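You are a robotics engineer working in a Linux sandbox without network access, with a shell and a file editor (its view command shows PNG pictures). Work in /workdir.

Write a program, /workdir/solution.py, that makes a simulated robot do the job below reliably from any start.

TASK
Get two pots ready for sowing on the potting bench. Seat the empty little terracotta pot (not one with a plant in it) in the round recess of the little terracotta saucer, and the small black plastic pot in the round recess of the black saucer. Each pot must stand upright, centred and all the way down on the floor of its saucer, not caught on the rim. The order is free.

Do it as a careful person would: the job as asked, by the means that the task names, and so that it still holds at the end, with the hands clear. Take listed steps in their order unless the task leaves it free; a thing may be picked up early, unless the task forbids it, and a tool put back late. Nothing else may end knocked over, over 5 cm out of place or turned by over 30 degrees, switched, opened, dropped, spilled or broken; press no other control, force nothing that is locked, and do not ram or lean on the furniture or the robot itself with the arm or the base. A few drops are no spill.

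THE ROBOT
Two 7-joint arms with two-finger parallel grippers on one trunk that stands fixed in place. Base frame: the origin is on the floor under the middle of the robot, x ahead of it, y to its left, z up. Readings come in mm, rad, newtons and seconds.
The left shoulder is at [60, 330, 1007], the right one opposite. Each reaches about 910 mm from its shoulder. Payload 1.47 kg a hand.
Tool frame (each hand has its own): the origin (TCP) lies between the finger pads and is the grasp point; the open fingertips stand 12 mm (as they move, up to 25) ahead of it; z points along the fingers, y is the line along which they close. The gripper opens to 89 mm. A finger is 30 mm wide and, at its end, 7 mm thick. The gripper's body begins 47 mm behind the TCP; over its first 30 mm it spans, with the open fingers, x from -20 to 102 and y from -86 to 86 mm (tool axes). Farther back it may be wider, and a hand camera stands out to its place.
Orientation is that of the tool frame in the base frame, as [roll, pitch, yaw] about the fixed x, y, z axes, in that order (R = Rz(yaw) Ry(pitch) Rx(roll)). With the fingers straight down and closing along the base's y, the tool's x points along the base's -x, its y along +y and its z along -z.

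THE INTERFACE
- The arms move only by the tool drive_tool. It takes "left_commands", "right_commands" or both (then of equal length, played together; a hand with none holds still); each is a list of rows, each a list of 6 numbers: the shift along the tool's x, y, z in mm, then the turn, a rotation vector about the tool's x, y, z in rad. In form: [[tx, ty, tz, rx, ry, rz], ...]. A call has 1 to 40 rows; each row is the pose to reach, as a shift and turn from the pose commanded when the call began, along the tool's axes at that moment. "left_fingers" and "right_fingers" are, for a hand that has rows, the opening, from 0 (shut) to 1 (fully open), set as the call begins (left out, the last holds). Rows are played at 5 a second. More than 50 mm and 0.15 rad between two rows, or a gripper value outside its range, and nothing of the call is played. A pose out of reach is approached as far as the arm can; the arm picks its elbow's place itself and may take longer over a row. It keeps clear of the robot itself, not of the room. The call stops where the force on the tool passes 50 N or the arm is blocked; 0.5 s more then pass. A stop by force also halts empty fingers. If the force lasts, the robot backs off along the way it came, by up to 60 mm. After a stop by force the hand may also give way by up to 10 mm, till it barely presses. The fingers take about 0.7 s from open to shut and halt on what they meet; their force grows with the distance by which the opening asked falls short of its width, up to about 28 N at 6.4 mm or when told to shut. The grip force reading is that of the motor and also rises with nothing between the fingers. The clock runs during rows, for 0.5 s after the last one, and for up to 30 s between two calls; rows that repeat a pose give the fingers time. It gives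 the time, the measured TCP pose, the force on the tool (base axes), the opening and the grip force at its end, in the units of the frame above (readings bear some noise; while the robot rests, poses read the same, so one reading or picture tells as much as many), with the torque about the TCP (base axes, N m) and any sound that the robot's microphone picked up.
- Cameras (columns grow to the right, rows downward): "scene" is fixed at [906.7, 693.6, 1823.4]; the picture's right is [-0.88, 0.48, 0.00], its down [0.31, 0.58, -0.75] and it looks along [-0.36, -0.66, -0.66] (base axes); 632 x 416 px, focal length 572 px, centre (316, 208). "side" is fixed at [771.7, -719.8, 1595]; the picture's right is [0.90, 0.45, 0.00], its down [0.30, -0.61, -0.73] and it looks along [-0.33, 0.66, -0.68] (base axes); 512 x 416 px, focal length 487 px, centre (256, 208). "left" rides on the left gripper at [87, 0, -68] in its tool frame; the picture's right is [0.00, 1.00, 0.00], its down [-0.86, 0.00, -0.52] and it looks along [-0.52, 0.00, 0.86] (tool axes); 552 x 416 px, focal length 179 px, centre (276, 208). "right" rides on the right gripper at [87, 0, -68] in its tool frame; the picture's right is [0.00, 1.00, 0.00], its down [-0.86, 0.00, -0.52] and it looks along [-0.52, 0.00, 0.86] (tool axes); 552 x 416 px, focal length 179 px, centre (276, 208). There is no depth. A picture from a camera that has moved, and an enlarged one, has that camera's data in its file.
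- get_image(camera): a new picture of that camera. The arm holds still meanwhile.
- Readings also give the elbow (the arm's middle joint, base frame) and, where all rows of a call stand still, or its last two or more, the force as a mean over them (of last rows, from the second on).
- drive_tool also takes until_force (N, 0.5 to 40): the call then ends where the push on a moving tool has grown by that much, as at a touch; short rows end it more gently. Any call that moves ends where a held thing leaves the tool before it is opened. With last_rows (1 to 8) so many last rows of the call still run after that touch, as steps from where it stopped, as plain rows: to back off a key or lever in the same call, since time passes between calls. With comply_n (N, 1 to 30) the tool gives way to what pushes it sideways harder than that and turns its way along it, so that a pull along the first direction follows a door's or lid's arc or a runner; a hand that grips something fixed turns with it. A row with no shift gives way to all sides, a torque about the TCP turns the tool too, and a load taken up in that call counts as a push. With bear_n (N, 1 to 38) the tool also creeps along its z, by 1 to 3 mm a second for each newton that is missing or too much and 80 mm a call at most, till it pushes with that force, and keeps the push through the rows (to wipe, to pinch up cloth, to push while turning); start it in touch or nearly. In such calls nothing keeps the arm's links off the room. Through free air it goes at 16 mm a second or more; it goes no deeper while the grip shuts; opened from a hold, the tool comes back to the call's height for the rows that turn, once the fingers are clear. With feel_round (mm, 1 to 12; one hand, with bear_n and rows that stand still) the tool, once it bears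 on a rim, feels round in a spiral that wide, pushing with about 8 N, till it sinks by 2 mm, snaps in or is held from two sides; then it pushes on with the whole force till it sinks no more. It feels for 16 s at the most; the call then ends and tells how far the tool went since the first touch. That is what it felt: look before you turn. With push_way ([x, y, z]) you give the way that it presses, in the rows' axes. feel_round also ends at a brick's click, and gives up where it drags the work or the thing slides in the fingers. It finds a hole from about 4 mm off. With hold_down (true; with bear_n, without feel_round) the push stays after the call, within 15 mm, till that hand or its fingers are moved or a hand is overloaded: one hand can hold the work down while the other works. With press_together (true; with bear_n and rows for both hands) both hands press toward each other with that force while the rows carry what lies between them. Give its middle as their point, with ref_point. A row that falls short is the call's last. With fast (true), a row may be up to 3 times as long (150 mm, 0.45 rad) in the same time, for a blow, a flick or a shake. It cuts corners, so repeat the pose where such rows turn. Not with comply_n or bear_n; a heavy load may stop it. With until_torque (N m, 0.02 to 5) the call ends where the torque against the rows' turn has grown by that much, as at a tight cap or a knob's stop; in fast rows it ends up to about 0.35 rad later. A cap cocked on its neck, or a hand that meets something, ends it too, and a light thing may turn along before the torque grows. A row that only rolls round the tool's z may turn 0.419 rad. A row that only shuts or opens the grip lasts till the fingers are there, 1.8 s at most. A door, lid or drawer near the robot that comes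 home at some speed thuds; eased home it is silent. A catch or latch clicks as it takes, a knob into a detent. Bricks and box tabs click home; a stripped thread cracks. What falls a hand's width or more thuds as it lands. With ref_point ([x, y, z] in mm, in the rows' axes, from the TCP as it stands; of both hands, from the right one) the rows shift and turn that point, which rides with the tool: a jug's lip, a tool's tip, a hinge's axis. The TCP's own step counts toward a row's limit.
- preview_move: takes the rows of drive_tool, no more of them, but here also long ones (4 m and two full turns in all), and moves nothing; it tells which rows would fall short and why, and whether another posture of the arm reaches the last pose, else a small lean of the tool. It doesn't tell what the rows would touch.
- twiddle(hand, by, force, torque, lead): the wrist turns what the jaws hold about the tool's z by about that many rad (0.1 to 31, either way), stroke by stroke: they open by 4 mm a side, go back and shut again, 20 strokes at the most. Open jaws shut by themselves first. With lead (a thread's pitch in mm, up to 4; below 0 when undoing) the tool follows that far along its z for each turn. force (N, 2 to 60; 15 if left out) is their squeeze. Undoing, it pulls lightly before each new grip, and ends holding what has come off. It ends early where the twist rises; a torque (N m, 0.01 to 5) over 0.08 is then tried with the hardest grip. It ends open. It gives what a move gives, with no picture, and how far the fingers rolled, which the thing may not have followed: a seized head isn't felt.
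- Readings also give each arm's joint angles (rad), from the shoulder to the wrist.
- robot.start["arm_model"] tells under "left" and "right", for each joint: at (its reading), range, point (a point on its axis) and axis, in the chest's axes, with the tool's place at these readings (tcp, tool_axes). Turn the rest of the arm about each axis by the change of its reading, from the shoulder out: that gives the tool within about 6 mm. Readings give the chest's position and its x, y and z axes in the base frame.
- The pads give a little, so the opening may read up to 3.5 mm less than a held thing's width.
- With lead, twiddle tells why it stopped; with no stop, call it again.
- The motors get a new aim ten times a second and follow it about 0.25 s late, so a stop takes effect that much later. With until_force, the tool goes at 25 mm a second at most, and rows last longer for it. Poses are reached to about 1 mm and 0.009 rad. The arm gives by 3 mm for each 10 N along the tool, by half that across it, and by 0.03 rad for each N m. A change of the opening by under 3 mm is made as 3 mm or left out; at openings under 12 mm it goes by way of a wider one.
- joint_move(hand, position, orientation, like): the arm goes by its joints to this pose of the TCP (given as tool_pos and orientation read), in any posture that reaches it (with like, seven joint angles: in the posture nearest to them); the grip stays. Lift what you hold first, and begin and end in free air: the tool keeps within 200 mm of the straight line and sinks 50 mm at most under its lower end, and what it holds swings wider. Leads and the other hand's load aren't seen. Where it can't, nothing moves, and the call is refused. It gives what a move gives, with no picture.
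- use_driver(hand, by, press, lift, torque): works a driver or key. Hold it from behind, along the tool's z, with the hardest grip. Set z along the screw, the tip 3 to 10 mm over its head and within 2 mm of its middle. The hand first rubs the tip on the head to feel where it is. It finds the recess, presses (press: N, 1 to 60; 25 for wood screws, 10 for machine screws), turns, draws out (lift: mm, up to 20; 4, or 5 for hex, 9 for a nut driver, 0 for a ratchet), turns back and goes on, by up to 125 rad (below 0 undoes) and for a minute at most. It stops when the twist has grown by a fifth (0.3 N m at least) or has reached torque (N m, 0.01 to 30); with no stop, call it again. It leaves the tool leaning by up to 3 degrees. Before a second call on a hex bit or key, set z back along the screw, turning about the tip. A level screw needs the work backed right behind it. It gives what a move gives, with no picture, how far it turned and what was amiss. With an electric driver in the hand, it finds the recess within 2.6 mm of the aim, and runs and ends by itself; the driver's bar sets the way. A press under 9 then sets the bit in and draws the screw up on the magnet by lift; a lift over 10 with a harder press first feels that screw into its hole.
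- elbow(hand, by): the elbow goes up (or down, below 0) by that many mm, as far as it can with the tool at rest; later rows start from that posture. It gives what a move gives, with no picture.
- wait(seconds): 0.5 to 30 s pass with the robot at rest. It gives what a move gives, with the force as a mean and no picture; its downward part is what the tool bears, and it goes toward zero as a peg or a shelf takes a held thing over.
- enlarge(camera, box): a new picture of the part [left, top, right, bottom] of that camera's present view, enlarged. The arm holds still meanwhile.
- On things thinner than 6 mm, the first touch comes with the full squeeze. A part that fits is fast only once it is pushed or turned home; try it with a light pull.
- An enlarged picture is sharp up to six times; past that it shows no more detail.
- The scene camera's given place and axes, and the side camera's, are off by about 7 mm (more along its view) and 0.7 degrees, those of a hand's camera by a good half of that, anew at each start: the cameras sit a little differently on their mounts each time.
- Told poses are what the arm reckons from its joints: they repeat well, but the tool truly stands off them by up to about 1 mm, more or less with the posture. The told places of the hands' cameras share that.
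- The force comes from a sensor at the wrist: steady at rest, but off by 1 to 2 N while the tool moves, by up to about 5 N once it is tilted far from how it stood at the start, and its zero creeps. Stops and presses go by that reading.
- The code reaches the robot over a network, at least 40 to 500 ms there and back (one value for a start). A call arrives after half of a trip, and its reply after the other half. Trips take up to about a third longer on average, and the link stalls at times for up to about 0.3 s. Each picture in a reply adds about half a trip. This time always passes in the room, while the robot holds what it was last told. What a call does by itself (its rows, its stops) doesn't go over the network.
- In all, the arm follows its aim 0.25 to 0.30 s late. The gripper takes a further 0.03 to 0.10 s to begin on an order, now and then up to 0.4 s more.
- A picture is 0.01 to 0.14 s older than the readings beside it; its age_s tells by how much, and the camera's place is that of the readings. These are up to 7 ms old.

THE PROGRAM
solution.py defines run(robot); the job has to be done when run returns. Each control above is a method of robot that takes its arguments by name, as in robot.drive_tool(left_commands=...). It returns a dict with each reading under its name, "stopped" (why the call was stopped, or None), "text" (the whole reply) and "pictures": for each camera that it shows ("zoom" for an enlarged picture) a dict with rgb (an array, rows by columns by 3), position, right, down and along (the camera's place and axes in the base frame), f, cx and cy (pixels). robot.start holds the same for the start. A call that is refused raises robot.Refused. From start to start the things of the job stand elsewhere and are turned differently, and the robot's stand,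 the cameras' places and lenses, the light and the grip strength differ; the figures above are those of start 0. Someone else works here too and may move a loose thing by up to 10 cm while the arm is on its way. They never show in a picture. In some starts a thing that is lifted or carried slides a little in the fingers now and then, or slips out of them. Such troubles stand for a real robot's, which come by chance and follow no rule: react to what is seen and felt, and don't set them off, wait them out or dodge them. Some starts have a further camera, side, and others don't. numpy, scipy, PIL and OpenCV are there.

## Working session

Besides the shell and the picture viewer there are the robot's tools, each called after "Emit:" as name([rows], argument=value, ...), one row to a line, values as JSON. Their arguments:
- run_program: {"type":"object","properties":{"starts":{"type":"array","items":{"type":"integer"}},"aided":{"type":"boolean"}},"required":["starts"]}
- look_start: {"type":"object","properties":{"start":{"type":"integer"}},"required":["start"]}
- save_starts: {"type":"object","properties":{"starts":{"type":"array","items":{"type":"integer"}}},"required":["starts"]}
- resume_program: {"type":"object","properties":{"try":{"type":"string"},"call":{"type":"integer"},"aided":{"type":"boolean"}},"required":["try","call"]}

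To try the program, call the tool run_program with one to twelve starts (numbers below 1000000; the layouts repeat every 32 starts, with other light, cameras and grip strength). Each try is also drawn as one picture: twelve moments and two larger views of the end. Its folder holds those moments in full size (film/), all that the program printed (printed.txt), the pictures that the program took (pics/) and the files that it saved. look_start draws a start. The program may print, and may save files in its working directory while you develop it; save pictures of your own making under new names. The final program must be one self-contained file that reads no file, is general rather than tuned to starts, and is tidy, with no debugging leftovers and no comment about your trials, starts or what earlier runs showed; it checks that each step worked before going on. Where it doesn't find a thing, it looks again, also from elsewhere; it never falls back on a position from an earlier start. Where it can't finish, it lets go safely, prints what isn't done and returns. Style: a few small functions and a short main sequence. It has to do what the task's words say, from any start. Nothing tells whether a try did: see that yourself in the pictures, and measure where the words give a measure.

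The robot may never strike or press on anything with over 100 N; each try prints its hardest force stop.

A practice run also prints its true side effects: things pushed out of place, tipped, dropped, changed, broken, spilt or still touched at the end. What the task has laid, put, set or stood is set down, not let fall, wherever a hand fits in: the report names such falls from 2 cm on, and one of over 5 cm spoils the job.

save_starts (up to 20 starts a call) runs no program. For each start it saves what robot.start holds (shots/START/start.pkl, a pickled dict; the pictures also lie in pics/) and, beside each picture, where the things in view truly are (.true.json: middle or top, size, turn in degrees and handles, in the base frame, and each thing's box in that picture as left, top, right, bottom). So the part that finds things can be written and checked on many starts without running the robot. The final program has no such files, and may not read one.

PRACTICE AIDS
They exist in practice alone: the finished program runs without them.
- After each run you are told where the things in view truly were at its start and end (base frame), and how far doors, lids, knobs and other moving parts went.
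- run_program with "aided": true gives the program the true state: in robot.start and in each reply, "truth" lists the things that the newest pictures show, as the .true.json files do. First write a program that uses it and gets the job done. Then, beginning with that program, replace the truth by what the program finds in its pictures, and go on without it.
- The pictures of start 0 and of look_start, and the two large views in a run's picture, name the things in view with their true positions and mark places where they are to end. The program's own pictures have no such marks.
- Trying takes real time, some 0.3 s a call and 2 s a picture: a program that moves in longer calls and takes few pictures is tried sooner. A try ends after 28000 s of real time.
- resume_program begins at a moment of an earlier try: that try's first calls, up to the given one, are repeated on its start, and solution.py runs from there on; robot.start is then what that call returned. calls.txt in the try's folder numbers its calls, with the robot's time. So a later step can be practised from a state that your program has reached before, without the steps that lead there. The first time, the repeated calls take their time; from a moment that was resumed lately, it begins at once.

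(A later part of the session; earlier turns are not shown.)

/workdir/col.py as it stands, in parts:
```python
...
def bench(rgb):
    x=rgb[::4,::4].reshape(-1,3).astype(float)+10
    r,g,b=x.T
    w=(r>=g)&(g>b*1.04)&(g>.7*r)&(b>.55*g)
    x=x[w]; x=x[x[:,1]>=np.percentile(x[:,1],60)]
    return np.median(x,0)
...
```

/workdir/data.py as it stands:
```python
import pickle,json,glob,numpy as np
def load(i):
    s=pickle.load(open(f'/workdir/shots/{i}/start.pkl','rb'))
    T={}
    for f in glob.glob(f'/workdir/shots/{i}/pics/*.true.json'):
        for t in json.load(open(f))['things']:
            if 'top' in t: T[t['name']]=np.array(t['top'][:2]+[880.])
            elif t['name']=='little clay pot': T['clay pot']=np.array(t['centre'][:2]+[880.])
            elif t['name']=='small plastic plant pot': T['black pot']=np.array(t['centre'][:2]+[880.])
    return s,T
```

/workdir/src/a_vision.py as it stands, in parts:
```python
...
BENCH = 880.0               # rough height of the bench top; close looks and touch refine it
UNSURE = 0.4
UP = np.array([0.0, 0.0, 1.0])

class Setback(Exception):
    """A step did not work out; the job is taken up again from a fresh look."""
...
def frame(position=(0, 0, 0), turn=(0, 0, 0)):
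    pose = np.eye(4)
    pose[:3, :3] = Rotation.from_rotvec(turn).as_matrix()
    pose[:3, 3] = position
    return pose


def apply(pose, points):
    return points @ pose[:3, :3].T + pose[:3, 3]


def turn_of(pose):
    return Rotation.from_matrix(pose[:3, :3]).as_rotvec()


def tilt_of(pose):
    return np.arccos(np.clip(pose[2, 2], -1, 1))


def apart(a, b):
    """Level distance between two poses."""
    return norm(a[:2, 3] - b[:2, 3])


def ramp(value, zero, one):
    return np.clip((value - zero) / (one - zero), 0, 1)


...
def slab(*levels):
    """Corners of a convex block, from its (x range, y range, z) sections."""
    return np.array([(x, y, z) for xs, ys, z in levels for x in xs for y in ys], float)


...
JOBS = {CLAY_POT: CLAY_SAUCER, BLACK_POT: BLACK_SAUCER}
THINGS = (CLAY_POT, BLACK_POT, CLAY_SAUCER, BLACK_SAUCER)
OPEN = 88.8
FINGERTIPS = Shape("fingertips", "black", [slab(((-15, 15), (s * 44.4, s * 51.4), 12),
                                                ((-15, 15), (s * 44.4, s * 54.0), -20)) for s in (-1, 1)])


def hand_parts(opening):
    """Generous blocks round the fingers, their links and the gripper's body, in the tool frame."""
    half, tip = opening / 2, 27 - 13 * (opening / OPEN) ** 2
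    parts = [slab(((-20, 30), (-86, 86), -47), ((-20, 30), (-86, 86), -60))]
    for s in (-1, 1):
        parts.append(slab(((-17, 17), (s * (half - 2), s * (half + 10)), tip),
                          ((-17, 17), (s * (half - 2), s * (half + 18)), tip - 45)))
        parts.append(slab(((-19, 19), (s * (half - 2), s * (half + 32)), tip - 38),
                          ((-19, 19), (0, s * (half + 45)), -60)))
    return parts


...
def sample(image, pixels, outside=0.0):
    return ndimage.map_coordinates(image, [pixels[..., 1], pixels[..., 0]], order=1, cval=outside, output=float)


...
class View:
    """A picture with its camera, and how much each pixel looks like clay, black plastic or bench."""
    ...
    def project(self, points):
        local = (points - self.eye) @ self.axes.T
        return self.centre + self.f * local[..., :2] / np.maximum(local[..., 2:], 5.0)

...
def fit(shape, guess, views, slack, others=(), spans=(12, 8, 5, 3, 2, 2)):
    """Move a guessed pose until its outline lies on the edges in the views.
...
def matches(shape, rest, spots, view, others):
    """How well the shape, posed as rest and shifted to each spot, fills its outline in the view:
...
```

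View /workdir/v/a.png

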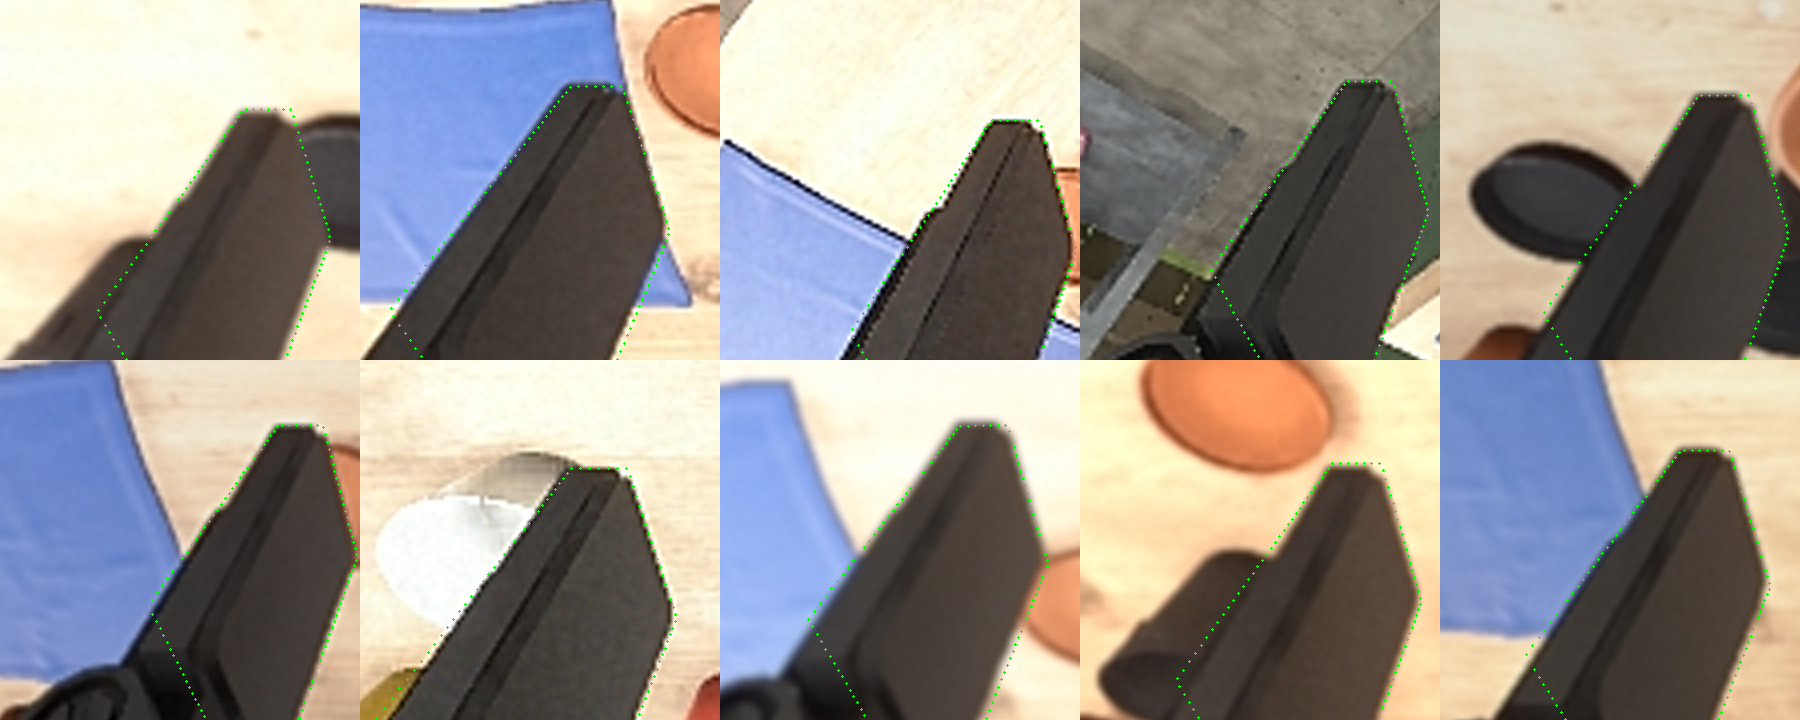

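```bash
cd /workdir; python3 -c "
import pickle
L=pickle.load(open('runs/004_start0/log.pkl','rb'))
for r in L[8:13]: print([k for k in r][:40]); print(r.get('time'),r.get('right_tool_pos'),r.get('right_orientation'),[p['position'] for p in r['pictures'].values()])
" | cut -c1-260
cat > src/b_robot.py <<'E'


# ---------------------------------------------------------------- the robot

def glide(poses, step):
    """Rows along the poses, at most step mm apart, that start and end gently."""
    moves = [inv(a) @ b for a, b in zip(poses, poses[1:])]
    run = np.r_[0, np.cumsum([max(norm(m[:3, 3]) / step, norm(turn_of(m)) / 0.11, 1e-6) for m in moves])]
    count = int(run[-1]) + 3
    pace = np.minimum(np.minimum(np.arange(1, count + 1), np.arange(count, 0, -1)), 3)
    rows = []
    for at in np.cumsum(pace) / pace.sum() * run[-1]:
        k = min(np.searchsorted(run, at), len(moves)) - 1
        part = (at - run[k]) / (run[k + 1] - run[k])
        rows.append(poses[k] @ frame(part * moves[k][:3, 3], part * turn_of(moves[k])))
    return rows + rows[-1:]


class Arm:
    def __init__(self, cell, side):
        self.cell, self.side = cell, side
        start = cell.robot.start
        model = start["arm_model"][side]
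        joint, tool_axes = np.array(model["point"]), np.array(model["tool_axes"])
        wrist = tool_axes @ (joint[5] - model["tcp"])
        self.shoulder = start["chest position"] + joint[1] @ start["chest axes"]
        self.length = norm(joint[3] - joint[1]) + norm(joint[5] - joint[3])
        self.wrist_back, self.wrist_aside = -wrist[2], norm(wrist[:2])
        self.roll_sign = np.sign(tool_axes[2] @ model["axis"][6])
        self.camera_errors = [(np.zeros(3), 1e-6)]

    @property
    def pose(self):
        turn = Rotation.from_euler("xyz", self.cell.readings[self.side + "_orientation"])
        return frame(self.cell.readings[self.side + "_tool_pos"], turn.as_rotvec())

    @property
    def opening(self):
        return self.cell.readings[self.side + "_opening"]

    def pointing(self, position, way, roll=0.0):
        """The tool pose with its fingers along way; at roll 0 its x points away from the shoulder."""
        z = way / norm(way)
        y = np.cross(z, position - self.shoulder)
        y /= norm(y)
        pose = frame(position)
        pose[:3, :3] = np.c_[np.cross(y, z), y, z]
        return pose @ frame(turn=roll * UP)

    def posture(self, pose):
        """The shoulder-to-wrist distance and the wrist roll that a tool pose takes."""
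        plain = self.pointing(pose[:3, 3], pose[:3, 2])
        wrist = apply(plain, np.array([-self.wrist_aside, 0, -self.wrist_back]))
        return norm(wrist - self.shoulder), np.arctan2(pose[:3, 0] @ plain[:3, 1], pose[:3, 0] @ plain[:3, 0])

    def roll(self):
        joint = self.roll_sign * self.cell.readings[self.side + "_joint angles"][6]
        return np.unwrap([joint, self.posture(self.pose)[1]])[1]

    def body(self):
        """Blocks round the whole arm, for what it hides from the fixed cameras."""
        cube = slab(((-50, 50), (-50, 50), -50), ((-50, 50), (-50, 50), 50))
        joints = [self.shoulder, np.array(self.cell.readings[self.side + "_elbow"]),
                  apply(self.pose, -self.wrist_back * UP), apply(self.pose, -100 * UP)]
        return [np.r_[a + cube, b + cube] for a, b in zip(joints, joints[1:])] + self.hand()

    def hand(self):
        return [apply(self.pose, part) for part in hand_parts(self.opening)]

    def play(self, poses, opening=None, **options):
        """Drive through the poses, one a row. Returns why the arm stopped early, or None."""
        if opening is not None:
            options[self.side + "_fingers"] = opening / OPEN
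        for first in range(0, len(poses), 40):
            moves = [inv(self.pose) @ pose for pose in poses[first:first + 40]]
            options[self.side + "_commands"] = [np.r_[m[:3, 3], turn_of(m)].round(4).tolist() for m in moves]
            stopped = self.cell.call("drive_tool", **options)["stopped"]
            if stopped:
                return stopped
        return None

    def move(self, *poses, step=35, **options):
        """Go through the poses, and check that the last one was reached."""
        stopped = self.play(glide([self.pose, *poses], step), **options)
        short = inv(self.pose) @ poses[-1]
        if stopped or norm(short[:3, 3]) > 6 or norm(turn_of(short)) > 0.06:
            raise Setback(f"the {self.side} arm did not get there: {stopped or 'out of reach'}")

    def set_fingers(self, opening):
        self.play([self.pose] * 4, opening)

    def travel(self, goal):
        """Take the empty hand to a pose through the air, rolling the wrist within its range."""
        start, rolls = self.pose, (self.roll(), self.posture(goal)[1])
        arch = min(0.25 * apart(start, goal) + 25 * abs(rolls[1] - rolls[0]), 70)
        poses = []
        for t in np.linspace(0, 1, 13)[1:]:
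            mix = (1 - t) * start + t * goal
            pose = self.pointing(mix[:3, 3], mix[:3, 2], (1 - t) * rolls[0] + t * rolls[1])
            spare = np.clip(self.length - 25 - self.posture(pose)[0], 0, arch)
            lift = min(spare * np.sqrt(abs(np.sin(np.pi * t))), max(CRUISE - pose[2, 3], 0))
            poses.append(frame(lift * UP) @ pose)
        self.move(*poses, opening=OPEN)

    def park(self):
        """Draw the hand back to its own side, from where its camera overlooks the bench."""
        side = np.sign(self.shoulder[1])
        goal = self.pointing(self.shoulder + [250, 170 * side, 200], np.array([0.2, -0.2 * side, -1]), -1.6 * side)
        if norm(self.pose[:3, 3] - goal[:3, 3]) > 30:
            self.travel(goal)

    def view(self, picture):
        """The hand camera's picture, corrected for how the camera sits, which the open fingers show."""
        pose = self.pose
        if self.opening > OPEN - 1.5:
            knuckles = apply(pose, slab(((-30, -15), (-200, 200), 0), ((-30, -15), (-200, 200), -60)))
            seen, share = fit(FINGERTIPS, pose, [View(picture)], (6, 6, 1e-4), [knuckles])
            self.camera_errors.append(((inv(pose) @ seen)[:3, 3], share ** 12))
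        errors, weights = zip(*self.camera_errors)
        return View(picture, -pose[:3, :3] @ np.average(errors, axis=0, weights=weights), self.hand())

    def look(self):
        return self.view(self.cell.picture(self.side))


class Cell:
    """The robot's newest readings and views, and where the things were last seen."""

    def __init__(self, robot):
        self.robot, self.readings = robot, dict(robot.start)
        self.arms = [Arm(self, "left"), Arm(self, "right")]
        self.where = {}
        pictures = robot.start["pictures"]
        self.fixed = [camera for camera in ("scene", "side") if camera in pictures]
        self.views = [self.fixed_view(pictures[camera]) for camera in self.fixed]
        self.views += [arm.view(pictures[arm.side]) for arm in self.arms]

    def call(self, control, **arguments):
        reply = getattr(self.robot, control)(**arguments)
        self.readings.update(reply)
        return reply

    def picture(self, camera):
        return self.call("get_image", camera=camera)["pictures"][camera]

    def fixed_view(self, picture):
        return View(picture, hand=[part for arm in self.arms for part in arm.body()])

    def refresh(self, *arms):
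        """New views from the fixed cameras and, last, from these hands."""
        self.views = [self.fixed_view(self.picture(camera)) for camera in self.fixed]
        self.views += [arm.look() for arm in arms]

    def others(self, shape):
        """The parts of the things that may hide this one or blend with it."""
        return [part for other, pose in self.where.items()
                if other is not shape and (other.wall or other.colour == shape.colour) for part in other.at(pose)]

    def is_clear(self, points):
        """Whether some view shows bare bench through each of the points."""
        return np.any([sample(view.bare, view.project(points)) > 0.5 for view in self.views], axis=0)
E
cat > src/c_task.py <<'E'


# ---------------------------------------------------------------- finding the things

def grid(low, high, step):
    x, y = np.mgrid[low[0]:high[0]:step, low[1]:high[1]:step]
    return np.dstack([x, y, np.full(x.shape, BENCH)])


def search(shape, views, spots, others, blur=1):
    """The spot where the views together speak most for the shape, and how strongly."""
    flat = spots.reshape(-1, 3)
    scores = [matches(shape, np.eye(4), flat, view, others).reshape(spots.shape[:2]) for view in views]
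    evidence = sum(ndimage.maximum_filter(s, blur) - UNSURE + 0.1 * s for s in scores).ravel()
    return frame(flat[evidence.argmax()]), evidence.max()


def survey(cell, held=None):
    """Place every thing roughly from the newest views; pots first, as they may hide saucers."""
    before = dict(cell.where)
    cell.where = {held: before[held]} if held else {}
    for shape in THINGS:
        if shape is not held:
            pots = [part for pot in JOBS if pot in cell.where for part in pot.at(cell.where[pot])]
            pose, evidence = search(shape, cell.views, grid(*WORKSPACE, 6), pots, blur=5)
            if evidence > 0.3:
                cell.where[shape] = pose
    return [shape for shape in THINGS if shape not in cell.where]


def find_things(cell, wanted):
    """Survey the bench, and look from elsewhere for as long as a wanted thing is missing."""
    lookouts = [(arm, offset) for offset in ([440, -200], [440, 120]) for arm in cell.arms]
    while missing := [shape for shape in survey(cell) if shape in wanted]:
        if not lookouts:
            raise Setback(f"the {missing[0].name} is not to be seen")
        arm, (ahead, out) = lookouts.pop(0)
        for other in cell.arms:
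            other.park()
        spot = arm.shoulder + [ahead, out * np.sign(arm.shoulder[1]), 150]
        arm.travel(arm.pointing(spot, -UP))
        earlier = cell.views[len(cell.fixed):]
        cell.refresh(arm)
        cell.views += earlier


def measure(cell, shape, view, radius=36):
    """The exact pose of a thing that stands near where it is believed, from a hand's view, or None."""
    middle, others = cell.where[shape][:2, 3], cell.others(shape)
    guess, evidence = search(shape, [view], grid(middle - radius, middle + radius + 1, 3), others)
    pose, share = fit(shape, guess, [view], (10, 3, 0.003), others)
    if shape.wall:
        leaning, better = fit(shape, guess, [view], (10, 8, 0.2), others)
        if tilt_of(leaning) > 0.06 and better > share + 0.1:
            pose, share = leaning, better
    if evidence < 0.1 or share < 0.6:
        return None
    cell.where[shape] = pose
    return pose


def measure_held(cell, arm, pot, held, view):
    """How the pot sits in the hand now, as its pose in the tool frame."""
    pose, share = fit(pot, arm.pose @ held, [view], (6, 6, 0.1), cell.others(pot), (16, 12, 8, 5, 3, 2, 2))
    slid = apply(inv(arm.pose) @ pose, pot.height * UP) - apply(held, pot.height * UP)
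    if share < 0.55 or norm(slid) > 22:
        raise Setback(f"the {pot.name} is no longer firmly in the hand")
    cell.where[pot] = pose
    return inv(arm.pose) @ pose


# ---------------------------------------------------------------- planning

@dataclass
class Plan:
    arm: Arm
    grip: np.ndarray        # the tool in the pot's frame, at the wall that the pot's x points to
    pick: np.ndarray        # the tool's pose at the pick
    cost: float


def grip_on(pot, pitch, flipped):
    """A pinch on the pot's wall, with the fingers along the wall and pitched about their closing line."""
    radius, height, slope = pot.wall
    down_the_wall = frame([radius, 0, height], [0, np.pi + slope, 0])
    return down_the_wall @ frame(turn=UP * (np.pi / 2 if flipped else -np.pi / 2)) @ frame(turn=[0, pitch, 0])


def hover(tool):
    return tool @ frame(-HOVER * UP)


def strain(arm, tool):
    """How awkward a tool pose is for the arm; 100 or more is out of reach."""
    stretch, roll = arm.posture(tool)
    spare = arm.length - stretch
    return (2 * ramp(spare, 130, 15) ** 2 + 4 * ramp(stretch, 340, 200) + 2 * ramp(abs(roll), 1.7, 2.4)
            + 100 * (spare < 15 or abs(roll) > 2.4))


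def crowding(cell, pot, tool):
    """How near the hand comes to the bench, the other pot or anything else at a tool pose."""
    points = apply(tool, HAND_POINTS)
    cost = 0.15 * (~cell.is_clear(points)).sum() + 100 * (points[:, 2].min() < BENCH + 15)
    for other in JOBS:
        if other is not pot and other in cell.where:
            local = apply(inv(cell.where[other]), points)
            gap = np.maximum(norm(local[:, :2], axis=1) - 55, local[:, 2] - other.height).min()
            cost += 8 * ramp(gap, 35, 0) ** 2
    return cost


def best_side(cell, arm, pot, pose, grip):
    """The cost and the tool pose of the best way round a pot at this pose, for this arm and grip."""
    options = []
    for azimuth in np.linspace(0, 2 * np.pi, 24, endpoint=False):
        tool = pose @ frame(turn=azimuth * UP) @ grip
        cost = max(strain(arm, t) for t in (tool, hover(tool), frame(CARRY * UP) @ tool))
        if cost < 100:
            outward = (pose[:3, 3] - arm.shoulder) / norm(pose[:3, 3] - arm.shoulder)
            cost += crowding(cell, pot, tool) + 0.02 * (tool[:3, 3] - pose[:3, 3]) @ outward + 1
        options.append((cost, tool))
    return min(options, key=lambda option: option[0])


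def plan_grip(cell, pot, goal):
    """The best arm and pinch for taking the pot from where it is to the goal."""
    plans = []
    for arm in cell.arms:
        for pitch in (0, -0.25, 0.25, -0.5, 0.5):
            for flipped in (False, True):
                grip = grip_on(pot, pitch, flipped)
                cost, pick = best_side(cell, arm, pot, cell.where[pot], grip)
                cost += best_side(cell, arm, pot, goal, grip)[0] + 5 * abs(pitch) + 8 * max(-pitch, 0)
                cost += 0.15 * abs(arm.posture(pick)[1] - arm.roll()) + 0.001 * apart(arm.pose, pick)
                plans.append(Plan(arm, grip, pick, cost))
    return min(plans, key=lambda plan: plan.cost)


def lift_needed(where, pot, spots):
    """How high the pot's foot has to be carried at these spots: low, unless the other pot is there."""
    lift = np.full(spots.shape[:-1], CARRY)
    for other in JOBS:
        if other is not pot and other in where:
            distance = norm(spots[..., :2] - apply(where[other], UP * other.height / 2)[:2], axis=-1)
            lift += other.height * ramp(distance, 132, 118)
    return lift


def route(cell, where, pot, goal, arm=None):
    """The cost and the spots of the best way for the pot: over bare bench and round other things."""
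    spots = grid(*WORKSPACE, 10)
    ends = [norm(spots[..., :2] - pose[:2, 3], axis=2) for pose in (where[pot], goal)]
    clear = ndimage.binary_closing(cell.is_clear(spots)) | (np.minimum(*ends) < 70)
    toll = 1 + 8 * ramp(10 * ndimage.distance_transform_edt(clear), 85, 20) ** 2
    toll += 0.4 * (ndimage.maximum_filter(lift_needed(where, pot, spots), 3) - CARRY)
    if arm:
        farthest = max(norm(pose[:2, 3] - arm.shoulder[:2]) for pose in (where[pot], goal))
        toll += 20 * ramp(norm(spots[..., :2] - arm.shoulder[:2], axis=2) - max(farthest, 680), 5, 30)
    toll[[0, -1]] = toll[:, [0, -1]] = 1e4
    toll, width = toll.ravel(), spots.shape[1]
    steps = {1: 1.0, width: 1.0, width - 1: 2 ** 0.5, width + 1: 2 ** 0.5}
    graph = sparse.diags([5 * size * (toll[k:] + toll[:-k]) for k, size in steps.items()], list(steps))
    cost, onward = dijkstra(graph.tocsr(), directed=False, indices=ends[1].argmin(), return_predecessors=True)
    cells = [ends[0].argmin()]
    while onward[cells[-1]] >= 0:
        cells.append(onward[cells[-1]])
    return cost[cells[0]], ndimage.uniform_filter1d(spots.reshape(-1, 3)[cells], 5, axis=0, mode="nearest")


def seat_of(cell, pot):
    """The pose of the pot when it stands in its saucer."""
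    return frame(cell.where[JOBS[pot]][:3, 3] + JOBS[pot].floor * UP)


def next_pot(cell, todo):
    """A pot that only needs checking, else the one to move first so that both have a clear way."""
    def order_cost(first):
        if apart(cell.where[first], seat_of(cell, first)) < 30:
            return -1 / min(apart(arm.pose, cell.where[first]) for arm in cell.arms)
        where, total = dict(cell.where), 0.0
        for pot in sorted(todo, key=lambda other: other is not first):
            total += route(cell, where, pot, seat_of(cell, pot))[0]
            where[pot] = seat_of(cell, pot)
        return total
    return min(todo, key=order_cost)


# ---------------------------------------------------------------- the steps

def approach(cell, pot):
    """Hold a hand over the pot and measure it; follow it if it has been moved meanwhile."""
    for _ in range(4):
        expected = cell.where[pot]
        plan = plan_grip(cell, pot, seat_of(cell, pot))
        if plan.cost >= 100:
            raise Setback(f"the {pot.name} or its saucer is out of reach")
        for arm in cell.arms:
            if arm is not plan.arm:
                arm.park()
        plan.arm.travel(hover(plan.pick))
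        cell.refresh(plan.arm)
        view = cell.views[-1]
        find_things(cell, (pot, JOBS[pot]))
        if view is cell.views[-1] and measure(cell, pot, view) is not None and apart(cell.where[pot], expected) < 30:
            return plan
    raise Setback(f"the {pot.name} could not be measured")


def is_seated(cell, pot):
    """Whether the newest hand view shows the pot upright and centred on its saucer's floor."""
    saucer, view = JOBS[pot], cell.views[-1]
    if apart(cell.where[pot], cell.where[saucer]) > 40:
        return False
    if any(measure(cell, shape, view) is None for shape in (saucer, pot, saucer)):
        return False
    pose, seat = cell.where[pot], seat_of(cell, pot)
    return apart(pose, seat) < CENTRED and abs(pose[2, 3] - seat[2, 3]) < 6 and tilt_of(pose) < 0.05


def pinch_pose(pot_pose, grip, tool):
    """The tool pose that makes this grip on the pot at the side nearest to the given tool pose."""
    x, y, _ = apply(inv(pot_pose), tool[:3, 3])
    return pot_pose @ frame(turn=np.arctan2(y, x) * UP) @ grip


def pick_up(cell, pot, plan):
    """Pinch the pot's wall and lift it. Returns the pot's pose in the tool frame."""
    arm = plan.arm
    tool = pinch_pose(cell.where[pot], plan.grip, plan.pick)
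    arm.move(hover(tool), opening=AJAR)
    arm.move(tool, step=10, until_force=6)
    pose, share = fit(pot, cell.where[pot], [arm.look()], (5, 2, 0.01), cell.others(pot))
    if share < 0.55:
        raise Setback(f"the {pot.name} is not between the fingers")
    arm.move(pinch_pose(pose, plan.grip, tool))
    arm.set_fingers(0)
    held = inv(arm.pose) @ pose
    arm.move(frame((BENCH + CARRY - pose[2, 3]) * UP) @ arm.pose, step=10)
    return measure_held(cell, arm, pot, held, arm.look())


def upright(pose, position, turn=0.0):
    """The pot's pose straightened, turned about the vertical and put at a position."""
    axis = np.cross(pose[:3, 2], UP)
    result = frame(turn=turn * UP) @ frame(turn=axis / max(norm(axis), 1e-9) * tilt_of(pose)) @ pose
    result[:3, 3] = position
    return result


def carry(cell, arm, pot, held, goal):
    """Take the held pot, upright and low, to above the goal."""
    start, grip = arm.pose @ held, inv(held)
    place = best_side(cell, arm, pot, upright(start, goal[:3, 3]), grip)[1]
    bearing = np.unwrap([np.arctan2(*(pose[1::-1, 3] - arm.shoulder[1::-1])) for pose in (arm.pose, place)])
    about = bearing[1] - bearing[0] + arm.roll() - arm.posture(place)[1]
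    turn = np.unwrap([about, turn_of(place @ held @ inv(upright(start, goal[:3, 3])))[2]])[1]
    spots = np.r_[[start[:3, 3]], route(cell, cell.where, pot, goal, arm)[1][2:-2], [goal[:3, 3]]]
    spots[:, 2] = BENCH + lift_needed(cell.where, pot, spots)
    turns = np.linspace(0, turn, len(spots))
    arm.move(*(upright(start, spot, angle) @ grip for spot, angle in zip(spots, turns)), step=22)


def line_up(cell, arm, pot, held):
    """Bring the held pot right above its saucer's middle. Returns how it sits in the hand then."""
    saucer = JOBS[pot]
    for _ in range(8):
        seat, pose = seat_of(cell, pot), arm.pose @ held
        if apart(pose, seat) > 40:
            carry(cell, arm, pot, held, seat)
        else:
            arm.move(upright(pose, seat[:3, 3] + (CARRY - saucer.floor) * UP) @ inv(held), step=10)
        view = arm.look()
        held = measure_held(cell, arm, pot, held, view)
        if measure(cell, saucer, view) is None:
            cell.refresh(arm)
            if saucer in survey(cell, pot):
                raise Setback(f"the {saucer.name} is not to be seen")
            continue
        held = measure_held(cell, arm, pot, held, view)
        if apart(cell.where[pot], seat_of(cell, pot)) < 2.5 and tilt_of(cell.where[pot]) < 0.025:
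            return held
    raise Setback(f"the {pot.name} could not be lined up with its saucer")


def touch_down(arm, depth):
    """Lower the hand slowly until what it holds bears on something. Returns whether it did."""
    start = arm.pose
    return arm.play([frame(-down * UP) @ start for down in np.arange(1, depth, 1.2)], until_force=3) is not None


def release(arm):
    arm.set_fingers(AJAR)
    arm.move(hover(arm.pose), step=15)


def seat(cell, pot, plan):
    """Move the pot into its saucer and let go of it there."""
    arm = plan.arm
    held = line_up(cell, arm, pot, pick_up(cell, pot, plan))
    goal = seat_of(cell, pot)[:3, 3]
    arm.move(upright(arm.pose @ held, goal + 8 * UP) @ inv(held), step=8, until_force=5)
    held = measure_held(cell, arm, pot, held, arm.look())
    arm.move(upright(arm.pose @ held, goal + 5 * UP) @ inv(held), step=4)
    if not touch_down(arm, 16) or (arm.pose @ held)[2, 3] > goal[2] + 5:
        raise Setback(f"the {pot.name} did not come down on its saucer's floor")
    release(arm)


def let_go(cell):
    """Set down whatever is held, and draw the hands up from the bench."""
    for arm in cell.arms:
        if arm.opening < AJAR / 2:
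            touch_down(arm, 40)
        if arm.opening < OPEN - 5:
            arm.set_fingers(AJAR)
            arm.play(glide([arm.pose, hover(arm.pose)], 15))


def run(robot):
    cell, seated = Cell(robot), set()
    for _ in range(ROUNDS):
        todo = [pot for pot in JOBS if pot not in seated]
        if not todo:
            break
        try:
            if any(shape not in cell.where for shape in THINGS):
                find_things(cell, THINGS)
            pot = next_pot(cell, todo)
            plan = approach(cell, pot)
            if is_seated(cell, pot):
                seated.add(pot)
            else:
                seated.clear()
                seat(cell, pot, plan)
        except (Setback, robot.Refused) as trouble:
            print("Looking again:", trouble)
            let_go(cell)
            cell.refresh(*cell.arms)
            cell.where = {}
    for arm in cell.arms:
        arm.park()
    for pot, saucer in JOBS.items():
        print(f"The {pot.name} is {'' if pot in seated else 'NOT '}seated in the {saucer.name}.")
E
python3 - <<'E'
s=open('/workdir/src/a_vision.py').read()
s=s.replace('UNSURE = 0.4\n','''WORKSPACE = ((130, -900), (1050, 900))
CARRY = 33.0                # a carried pot's foot above the bench: just over the saucers' rims
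CRUISE = BENCH + 260        # an empty hand travels this high where its reach allows
HOVER = 70.0                # how far back from a pinch the hand stops to look
AJAR = 44.0                 # opening with which the fingers straddle a pot's wall
CENTRED = 2.5               # a seated pot is this near to its saucer's middle
UNSURE = 0.4                # the match that is granted to what a view cannot show
ROUNDS = 14
''')
s=s.replace('''def hand_parts(''','''HAND_POINTS = np.r_[slab(((-15, 15), (-35, 35), 22), ((-15, 15), (-62, 62), -22), ((-20, 40, 102), (-75, 0, 75), -47))]


def hand_parts(''').replace('''for s in (-1, 1)])


HAND''','''for s in (-1, 1)])
HAND''')
open('/workdir/src/a_vision.py','w').write(s)
E
cat > src/z_debug.py <<'E'


# ================= DEBUG
import pickle as _pk, traceback as _tb, time as _time
np.set_printoptions(precision=1, suppress=True, linewidth=200)
_NAMES = {'little clay pot': 'clay pot', 'small plastic plant pot': 'black pot', 'little clay saucer': 'clay saucer', 'black saucer': 'black saucer'}
_TR = {}; _LOG = []; _NOW = [0]
def _note(r):
    for t in r.get('truth') or []:
        if 'top' in t and t['name'] in ('clay saucer', 'black saucer'): _TR[t['name']] = (np.array(t['top'][:2] + [890.]), 0)
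        elif t['name'] in _NAMES and 'centre' in t: _TR[_NAMES[t['name']]] = (np.array(t['centre']), t.get('tilt'))
    _NOW[0] = r.get('time', _NOW[0])
class _Rob:
    def __init__(s, r):
        s.r = r; s.start = dict(r.start); s.Refused = r.Refused; s.n = 0; _note(r.start); _LOG.append(('start', {}, r.start))
        if _NOSIDE: s.start['pictures'] = {k: v for k, v in r.start['pictures'].items() if k != 'side'}
    def __getattr__(s, name):
        def f(**k):
            r = getattr(s.r, name)(**k); s.n += 1; _note(r); _LOG.append((name, k, r))
            if name == 'drive_tool':
                h = 'left' if 'left_commands' in k else 'right'
                if r['stopped'] or 'sound' in r['text'] or h + '_fingers' in k and len(k[h + '_commands']) == 4 or r[h + '_opening'] < 20:
                    print(f"   #{s.n} {r['time']} {h} n{len(k[h+'_commands'])} {r[h+'_tool_pos']} F{r[h+'_force']} op{r[h+'_opening']} {r['stopped'] or ''}", [l for l in r['text'].split('\n') if not l.startswith(('left', 'right', 'chest', 'time', 'stopped'))] or '')
            return r
        return f
def _err(shape, pose):
    if pose is None: return 'None'
    mid = apply(pose, UP * shape.height / 2); t = _TR.get(shape.name)
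    return f"{pose[:3,3]} tilt {np.degrees(tilt_of(pose)):.1f}" + (f" ERR {mid - t[0]} truetilt {t[1]}" if t else '')
_SH = [0]
def _wrap(name, show):
    g = globals(); f = g[name]
    def w(*a, **k):
        r = f(*a, **k); m = show(r, *a, **k)
        if m: print(f"[{len(_LOG)-1}] {name}", m)
        return r
    g[name] = w
_wrap('fit', lambda r, *a, **k: _SH.append(round(float(r[1]), 2)))
_wrap('search', lambda r, *a, **k: _SH.append(round(float(r[1]), 2)))
_wrap('measure', lambda r, c, s, v, *a: f"{s.name} {_err(s, r)} {_SH[-3 if s.wall else -2:]}")
_wrap('measure_held', lambda r, c, arm, s, h, v: f"{s.name} {_err(s, c.where[s])} rim in tool {apply(r, UP*s.height)} {_SH[-1]}")
_wrap('survey', lambda r, c, *a: ' '.join(f"{s.name}{p[:2,3].astype(int)}" for s, p in c.where.items()) + f" {_SH[-4:]}")
_wrap('plan_grip', lambda r, c, s, g: f"{s.name} {r.arm.side} cost {r.cost:.1f} posture {np.array(r.arm.posture(r.pick))} pitch {np.degrees(np.arcsin(r.grip[1,2])):.0f} cam {np.average([e for e,w in r.arm.camera_errors],axis=0,weights=[w for e,w in r.arm.camera_errors])}")
_wrap('is_seated', lambda r, c, s: f"{s.name} {r} off {c.where[s][:3,3]-seat_of(c,s)[:3,3]}")
_run = run
def run(robot):
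    try: _run(_Rob(robot))
    except Exception: print(_tb.format_exc()); raise
    finally: _pk.dump(_LOG, open('log.pkl', 'wb'))
E
cat > build.sh <<'E'
#!/bin/bash
# build.sh [final|debug|noside]
cd /workdir; cat src/a_vision.py src/b_robot.py src/c_task.py > core.py
cp core.py solution.py
if [ "$1" != final ]; then cat src/z_debug.py >> solution.py; [ "$1" = noside ] && echo "_NOSIDE = True" >> solution.py || echo "_NOSIDE = False" >> solution.py; fi
E
chmod +x build.sh; ./build.sh debug
cat > t_plan.py <<'E'
from core import *
import core,time
from data import load
np.set_printoptions(precision=1,suppress=True,linewidth=200)
class R: pass
for i in range(22):
    t0=time.time();s,T=load(i); r=R(); r.start=s; c=Cell(r); m=survey(c)
    o=f"{i} miss{m} err{[int(norm(c.where[x][:3,3]-T[x.name])) for x in c.where]} first {next_pot(c,list(JOBS)).name}"
    for p in JOBS:
        pl=plan_grip(c,p,seat_of(c,p)); cost,sp=route(c,c.where,p,seat_of(c,p),pl.arm)
        o+=f" | {pl.arm.side} {pl.cost:.1f} {np.array(pl.arm.posture(pl.pick))} p{np.degrees(np.arcsin(pl.grip[1,2])):.0f} camup {apply(pl.pick,np.array([87,0,-68]))[2]-pl.pick[2,3]:.0f} route {cost:.0f}/{apart(c.where[p],seat_of(c,p)):.0f} lift {lift_needed(c.where,p,sp).max():.0f}"
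    print(o,f'{time.time()-t0:.1f}s')
E
python3 t_plan.py
```

```text
['stopped', 'text', 'time', 'left_tool_pos', 'left_orientation', 'left_force', 'left_wrist_torque', 'left_opening', 'left_gripper_force', 'left_joint angles', 'left_elbow', 'right_tool_pos', 'right_orientation', 'right_force', 'right_wrist_torque', 'right_open
7.5 [689.7, -242.0, 1082.0] [3.142, 0.002, -3.141] []
['stopped', 'text', 'taken', 'truth', 'pictures']
None None None [array([ 602.6, -241.5, 1149.2])]
['stopped', 'text', '2.08 times; it has an f, cx and cy of its own', 'truth', 'pictures']
None None None [array([ 602.6, -241.5, 1149.4])]
['stopped', 'text', 'time', 'left_tool_pos', 'left_orientation', 'left_force', 'left_wrist_torque', 'left_opening', 'left_gripper_force', 'left_joint angles', 'left_elbow', 'right_tool_pos', 'right_orientation', 'right_force', 'right_wrist_torque', 'right_open
11.6 [551.5, -386.0, 999.1] [-3.14, 0.0, -3.141] []
['stopped', 'text', 'taken', 'truth', 'pictures']
None None None [array([ 464.3, -385.3, 1067.2])]
0 miss[] err[3, 4, 3, 6] first clay pot | right 1.0 [500.5  -1.6] p0 camup 67 route 492/481 lift 33 | right 1.5 [571.9  -1.4] p0 camup 67 route 201/183 lift 33 1.8s
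1 miss[] err[8, 5, 9, 1] first clay pot | left 1.9 [344.1  -0.6] p0 camup 67 route 456/416 lift 33 | left 1.5 [521.1   1.4] p0 camup 67 route 331/335 lift 33 1.6s
2 miss[] err[7, 8, 6, 6] first clay pot | right 0.4 [497.7  -1.7] p0 camup 67 route 470/442 lift 33 | right 2.6 [594.6   1.2] p0 camup 67 route 190/192 lift 33 1.4s
3 miss[] err[3, 4, 2, 2] first clay pot | right 0.6 [503.5  -1.4] p0 camup 67 route 904/404 lift 33 | right 3.7 [612.7  -0.9] p-14 camup 87 route 229/205 lift 33 1.4s
4 miss[] err[7, 6, 1, 9] first clay pot | right 2.2 [612.5  -1.5] p0 camup 67 route 337/319 lift 33 | right 5.4 [542.2  -1.1] p-29 camup 101 route 231/215 lift 33 1.6s
5 miss[] err[5, 4, 2, 1] first black pot | right 1.9 [559.3  -1.5] p0 camup 67 route 811/530 lift 33 | right 3.0 [595.6  -1. ] p-14 camup 87 route 261/245 lift 33 1.6s
6 miss[] err[5, 6, 2, 1] first clay pot | right 2.0 [571.4   1.4] p0 camup 67 route 1687/471 lift 33 | right 0.4 [383.2  -1.5] p0 camup 67 route 197/183 lift 33 1.4s
7 miss[] err[11, 5, 2, 17] first clay pot | left 103.6 [561.8  -1.6] p0 camup 67 route 600/510 lift 33 | right 1.7 [515.   -1.6] p0 camup 67 route 151/140 lift 33 1.3s
8 miss[] err[2, 4, 3, 6] first clay pot | right 5.4 [591.6  -0.6] p-29 camup 100 route 495/465 lift 33 | right 7.8 [578.9   0.9] p29 camup 101 route 217/204 lift 33 1.4s
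9 miss[] err[6, 3, 7, 2] first black pot | right 4.0 [605.9  -1.5] p0 camup 67 route 1535/588 lift 33 | right 2.2 [602.2  -1.7] p0 camup 67 route 202/194 lift 33 1.5s
10 miss[] err[6, 5, 4, 7] first clay pot | right 0.7 [550.6  -1.6] p0 camup 67 route 608/480 lift 33 | right 3.8 [604.8  -0.9] p-14 camup 87 route 296/274 lift 33 1.4s
11 miss[] err[3, 6, 4, 7] first clay pot | right 1.3 [569.6  -1.3] p0 camup 67 route 542/503 lift 33 | right 2.0 [542.3  -1.6] p0 camup 67 route 154/144 lift 33 1.4s
12 miss[] err[13, 2, 7, 3] first clay pot | right 2.1 [594.9  -1.5] p0 camup 67 route 352/337 lift 33 | right 2.5 [601.7  -1.6] p0 camup 67 route 306/295 lift 33 1.4s
13 miss[] err[12, 14, 1, 9] first clay pot | left 0.3 [434.7  -1.6] p0 camup 67 route 281/264 lift 33 | left 5.1 [610.7  -1.2] p-14 camup 87 route 584/462 lift 33 1.3s
14 miss[] err[2, 2, 8, 7] first black pot | right 1.6 [565.7  -1.3] p0 camup 67 route 1260/573 lift 33 | right 1.5 [565.5  -1.5] p0 camup 67 route 207/193 lift 33 1.5s
15 miss[] err[6, 2, 3, 4] first clay pot | right 1.5 [595.1  -1.6] p0 camup 67 route 520/445 lift 33 | right 1.9 [579.   -1.5] p0 camup 67 route 254/244 lift 33 1.6s
16 miss[] err[5, 2, 5, 11] first clay pot | right 1.5 [515.3  -1.6] p0 camup 67 route 1222/500 lift 33 | left 2.2 [599.7   1.7] p0 camup 67 route 205/188 lift 33 1.8s
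17 miss[] err[5, 5, 3, 3] first clay pot | left 1.2 [420.4   1.2] p0 camup 67 route 426/324 lift 33 | right 3.4 [598.9  -1. ] p-14 camup 87 route 288/267 lift 33 1.5s
18 miss[] err[1, 3, 3, 4] first clay pot | right 0.9 [455.3  -1.7] p0 camup 67 route 347/339 lift 33 | right 3.6 [563.6   1.2] p14 camup 87 route 158/152 lift 33 1.6s
19 miss[] err[6, 5, 4, 4] first black pot | right 3.5 [611.1  -1.2] p-14 camup 86 route 409/386 lift 33 | right 4.8 [619.4  -1. ] p-14 camup 87 route 393/364 lift 33 1.7s
20 miss[] err[6, 7, 4, 3] first clay pot | right 1.0 [548.   -1.2] p0 camup 67 route 504/439 lift 33 | right 2.5 [601.5  -1.6] p0 camup 67 route 260/245 lift 33 1.4s
21 miss[] err[3, 3, 4, 4] first clay pot | right 2.0 [590.6  -1.5] p0 camup 67 route 516/486 lift 33 | right 1.7 [568.6  -1.7] p0 camup 67 route 251/233 lift 33 1.5s
```

```bash
cd /workdir; ls . src runs; wc -l src/*; python3 -c "
import pickle
L=pickle.load(open('runs/004_start0/log.pkl','rb'))
print(L[9]['text'],L[9]['taken'])"
```

```text
.:
build.sh
col.py
core.py
data.py
mont.py
pics
runs
shape1.py
shots
solution.py
src
start0
summ.py
t_fing.py
t_fp.py
t_plan.py
t_search.py
v
vis0.py

runs:
004_start0

src:
a_vision.py
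b_robot.py
c_task.py
z_debug.py
  248 src/a_vision.py
  161 src/b_robot.py
  344 src/c_task.py
   49 src/z_debug.py
  802 total
taken 
```

```bash
cd /workdir; python3 - <<'E'
def rep(f,a,b):
    s=open(f).read(); assert s.count(a)==1,(f,a,s.count(a)); open(f,'w').write(s.replace(a,b))
B='src/b_robot.py';C='src/c_task.py'
rep(B,'''        self.camera_errors = [(np.zeros(3), 1e-6)]

    @property
    def pose(self):
        turn = Rotation.from_euler("xyz", self.cell.readings[self.side + "_orientation"])
        return frame(self.cell.readings[self.side + "_tool_pos"], turn.as_rotvec())

    @property
    def opening(self):
        return self.cell.readings[self.side + "_opening"]
''','''        self.camera_errors = [(np.zeros(3), 1e-6)]
        self.read(start)
        self.mount = inv(self.pose) @ camera_pose(start["pictures"][side])

    def read(self, readings):
        turn = Rotation.from_euler("xyz", readings[self.side + "_orientation"])
        self.pose = frame(readings[self.side + "_tool_pos"], turn.as_rotvec())
        self.opening = readings[self.side + "_opening"]
        self.elbow = np.array(readings[self.side + "_elbow"])
        self.last_joint = readings[self.side + "_joint angles"][6]
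''')
rep(B,'''        joint = self.roll_sign * self.cell.readings[self.side + "_joint angles"][6]
        return np.unwrap([joint, self.posture(self.pose)[1]])[1]''','''        return np.unwrap([self.roll_sign * self.last_joint, self.posture(self.pose)[1]])[1]''')
rep(B,'''[self.shoulder, np.array(self.cell.readings[self.side + "_elbow"]),
                  apply(''','''[self.shoulder, self.elbow, apply(''')
rep(B,'''            stopped = self.cell.call("drive_tool", **options)["stopped"]
            if stopped:
                return stopped
''','''            reply = self.robot.drive_tool(**options)
            self.read(reply)
            if reply["stopped"]:
                return reply["stopped"]
''')
rep(B,'''    def __init__(self, cell, side):
        self.cell, self.side = cell, side
        start = cell.robot.start
''','''    def __init__(self, robot, side):
        self.robot, self.side = robot, side
        start = robot.start
''')
rep(B,'''class Arm:''','''def camera_pose(picture):
    axes = np.c_[picture["right"], picture["down"], picture["along"]]
    return frame(picture["position"], Rotation.from_matrix(axes).as_rotvec())


def take_picture(robot, camera):
    return robot.get_image(camera=camera)["pictures"][camera]


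class Arm:''')
rep(B,'''        pose = self.pose
        if self.opening''','''        pose = self.pose = camera_pose(picture) @ inv(self.mount)
        if self.opening''')
rep(B,'self.view(self.cell.picture(self.side))','self.view(take_picture(self.robot, self.side))')
rep(B,'''        self.robot, self.readings = robot, dict(robot.start)
        self.arms = [Arm(self, "left"), Arm(self, "right")]''','''        self.robot = robot
        self.arms = [Arm(robot, "left"), Arm(robot, "right")]''')
rep(B,'''    def call(self, control, **arguments):
        reply = getattr(self.robot, control)(**arguments)
        self.readings.update(reply)
        return reply

    def picture(self, camera):
        return self.call("get_image", camera=camera)["pictures"][camera]

''','')
rep(B,'self.fixed_view(self.picture(camera))','self.fixed_view(take_picture(self.robot, camera))')
rep(B,"The robot's newest readings and views,","The arms, the newest views,")
rep(C,'(0, -0.25, 0.25, -0.5, 0.5)','(0, -0.2, 0.25, 0.5, 0.7)')
E
./build.sh debug
```

```text
(no output)
```

Emit:
run_program(starts=[0], aided=true)

```text
start 0: the program ran to its end; ended at 368 s after 252 calls; force stops 0; side effects: none; picture: runs/005_start0/film.png
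truly, at the start (base frame, mm): little clay pot middle [528.0, 93.0, 930.0], turned -63.0 degrees; clay saucer top [551.0, -387.0, 886.0], turned 177.0 degrees; small plastic plant pot middle [747.0, -242.0, 928.0], turned -85.0 degrees; black saucer top [652.0, -84.0, 884.0], turned 152.0 degrees; black saucer middle [652.0, -84.0, 890.0], turned 152.0 degrees; white measuring bowl middle [600.0, 340.0, 906.0], turned 0.0 degrees; little clay saucer middle [551.0, -387.0, 890.0], turned 177.0 degrees
truly, at the end (base frame, mm): little clay pot middle [551.0, -387.0, 936.0], turned -136.0 degrees; clay saucer top [551.0, -387.0, 886.0], turned 177.0 degrees; small plastic plant pot middle [653.0, -86.0, 932.0], turned -69.0 degrees; black saucer top [652.0, -84.0, 884.0], turned 152.0 degrees; scrubbing brush middle [599.0, 553.0, 922.0], turned -70.0 degrees; little clay saucer middle [551.0, -387.0, 890.0], turned 177.0 degrees
truly, parts that move: left potting bench drawer slides from 0 (shut) to 385 (open) mm: 0 at the start, 0 to 0 on the way, 0 at the end; right potting bench drawer slides from 0 (shut) to 385 (open) mm: 0 at the start, 0 to 0 on the way, 0 at the end
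  #233 338.9 right n6 [603.7, -83.6, 1002.3] F[-0.1, 0.0, -0.7] op10.4  
[234] measure_held black pot [651.5 -84.5 912.8] tilt 0.5 ERR [-1.1  0.3 -0.2] truetilt 0 rim in tool [ 0.4 50.2 -0.6] 0.84
   #235 341.0 right n4 [603.5, -88.9, 1001.5] F[-0.2, 0.1, -0.8] op10.4  
[236] measure_held black pot [651.6 -90.1 912.6] tilt 0.3 ERR [-1.2  0.9 -0.4] truetilt 1 rim in tool [ 0.4 50.3 -0.7] 0.88
[236] measure black saucer [651.8 -85.2 878.2] tilt 0.0 ERR [-0.2 -1.2 -1.8] truetilt 0 [0.34, 0.89]
[236] measure_held black pot [651.7 -90.  912.5] tilt 0.2 ERR [-1.1  0.9 -0.5] truetilt 1 rim in tool [ 0.4 50.2 -0.7] 0.86
   #237 343.2 right n4 [603.5, -84.1, 1000.4] F[-0.2, -0.2, -0.9] op10.4  
[238] measure_held black pot [651.8 -85.2 911.3] tilt 0.2 ERR [-1.1  0.8 -0.7] truetilt 1 rim in tool [ 0.3 50.4 -0.6] 0.75
[238] measure black saucer None [0.04, 0.0]
[241] survey black pot[651 -85] clay pot[ 562 -402] clay saucer[ 556 -390] black saucer[652 -90] [0.0, 0.37, 0.45, 1.18]
   #242 347.0 right n4 [603.3, -88.0, 1002.0] F[-0.1, 0.4, -0.8] op10.4  
[243] measure_held black pot [652.3 -89.5 913.3] tilt 0.3 ERR [-0.9  0.7 -0.7] truetilt 1 rim in tool [ 0.4 50.2 -0.7] 0.88
[243] measure black saucer [652.2 -85.1 877.9] tilt 0.0 ERR [ 0.2 -1.1 -2.1] truetilt 0 [0.4, 0.99]
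[243] measure_held black pot [652.4 -89.7 913.2] tilt 0.3 ERR [-0.7  0.5 -0.8] truetilt 1 rim in tool [ 0.3 50.4 -0.6] 0.89
   #244 349.1 right n4 [603.5, -84.1, 1000.0] F[0.1, -0.1, -1.0] op10.4  
[245] measure_held black pot [652.4 -85.5 911.2] tilt 0.3 ERR [-0.9  0.3 -0.8] truetilt 1 rim in tool [ 0.3 50.3 -0.7] 0.88
[245] measure black saucer [651.9 -85.4 878. ] tilt 0.0 ERR [-0.1 -1.4 -2. ] truetilt 0 [0.16, 0.81]
[245] measure_held black pot [652.5 -85.4 911.1] tilt 0.5 ERR [-0.9  0.4 -0.9] truetilt 1 rim in tool [ 0.4 50.2 -0.7] 0.88
   #246 351.8 right n6 [603.4, -83.9, 979.2] F[-0.1, 0.0, -0.8] op10.4  
[247] measure_held black pot [651.7 -85.5 890.4] tilt 0.2 ERR [-1.2  0.7 -0.6] truetilt 1 rim in tool [ 0.4 50.2 -0.7] 0.92
   #248 353.9 right n4 [603.0, -84.1, 975.4] F[-0.2, 0.2, -0.6] op10.4  
   #249 355.8 right n13 [603.4, -84.0, 972.7] F[0.2, -0.1, 0.4] op10.4 stopped in row 6 (right hand): the force on the tool changed by as much as was asked; the commanded pose now lies on the row's line, as far along as the tool got 
   #250 357.9 right n4 [603.5, -84.0, 972.7] F[0.0, 0.0, 0.2] op44.4  
The clay pot is NOT seated in the clay saucer.
The black pot is NOT seated in the black saucer.
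```

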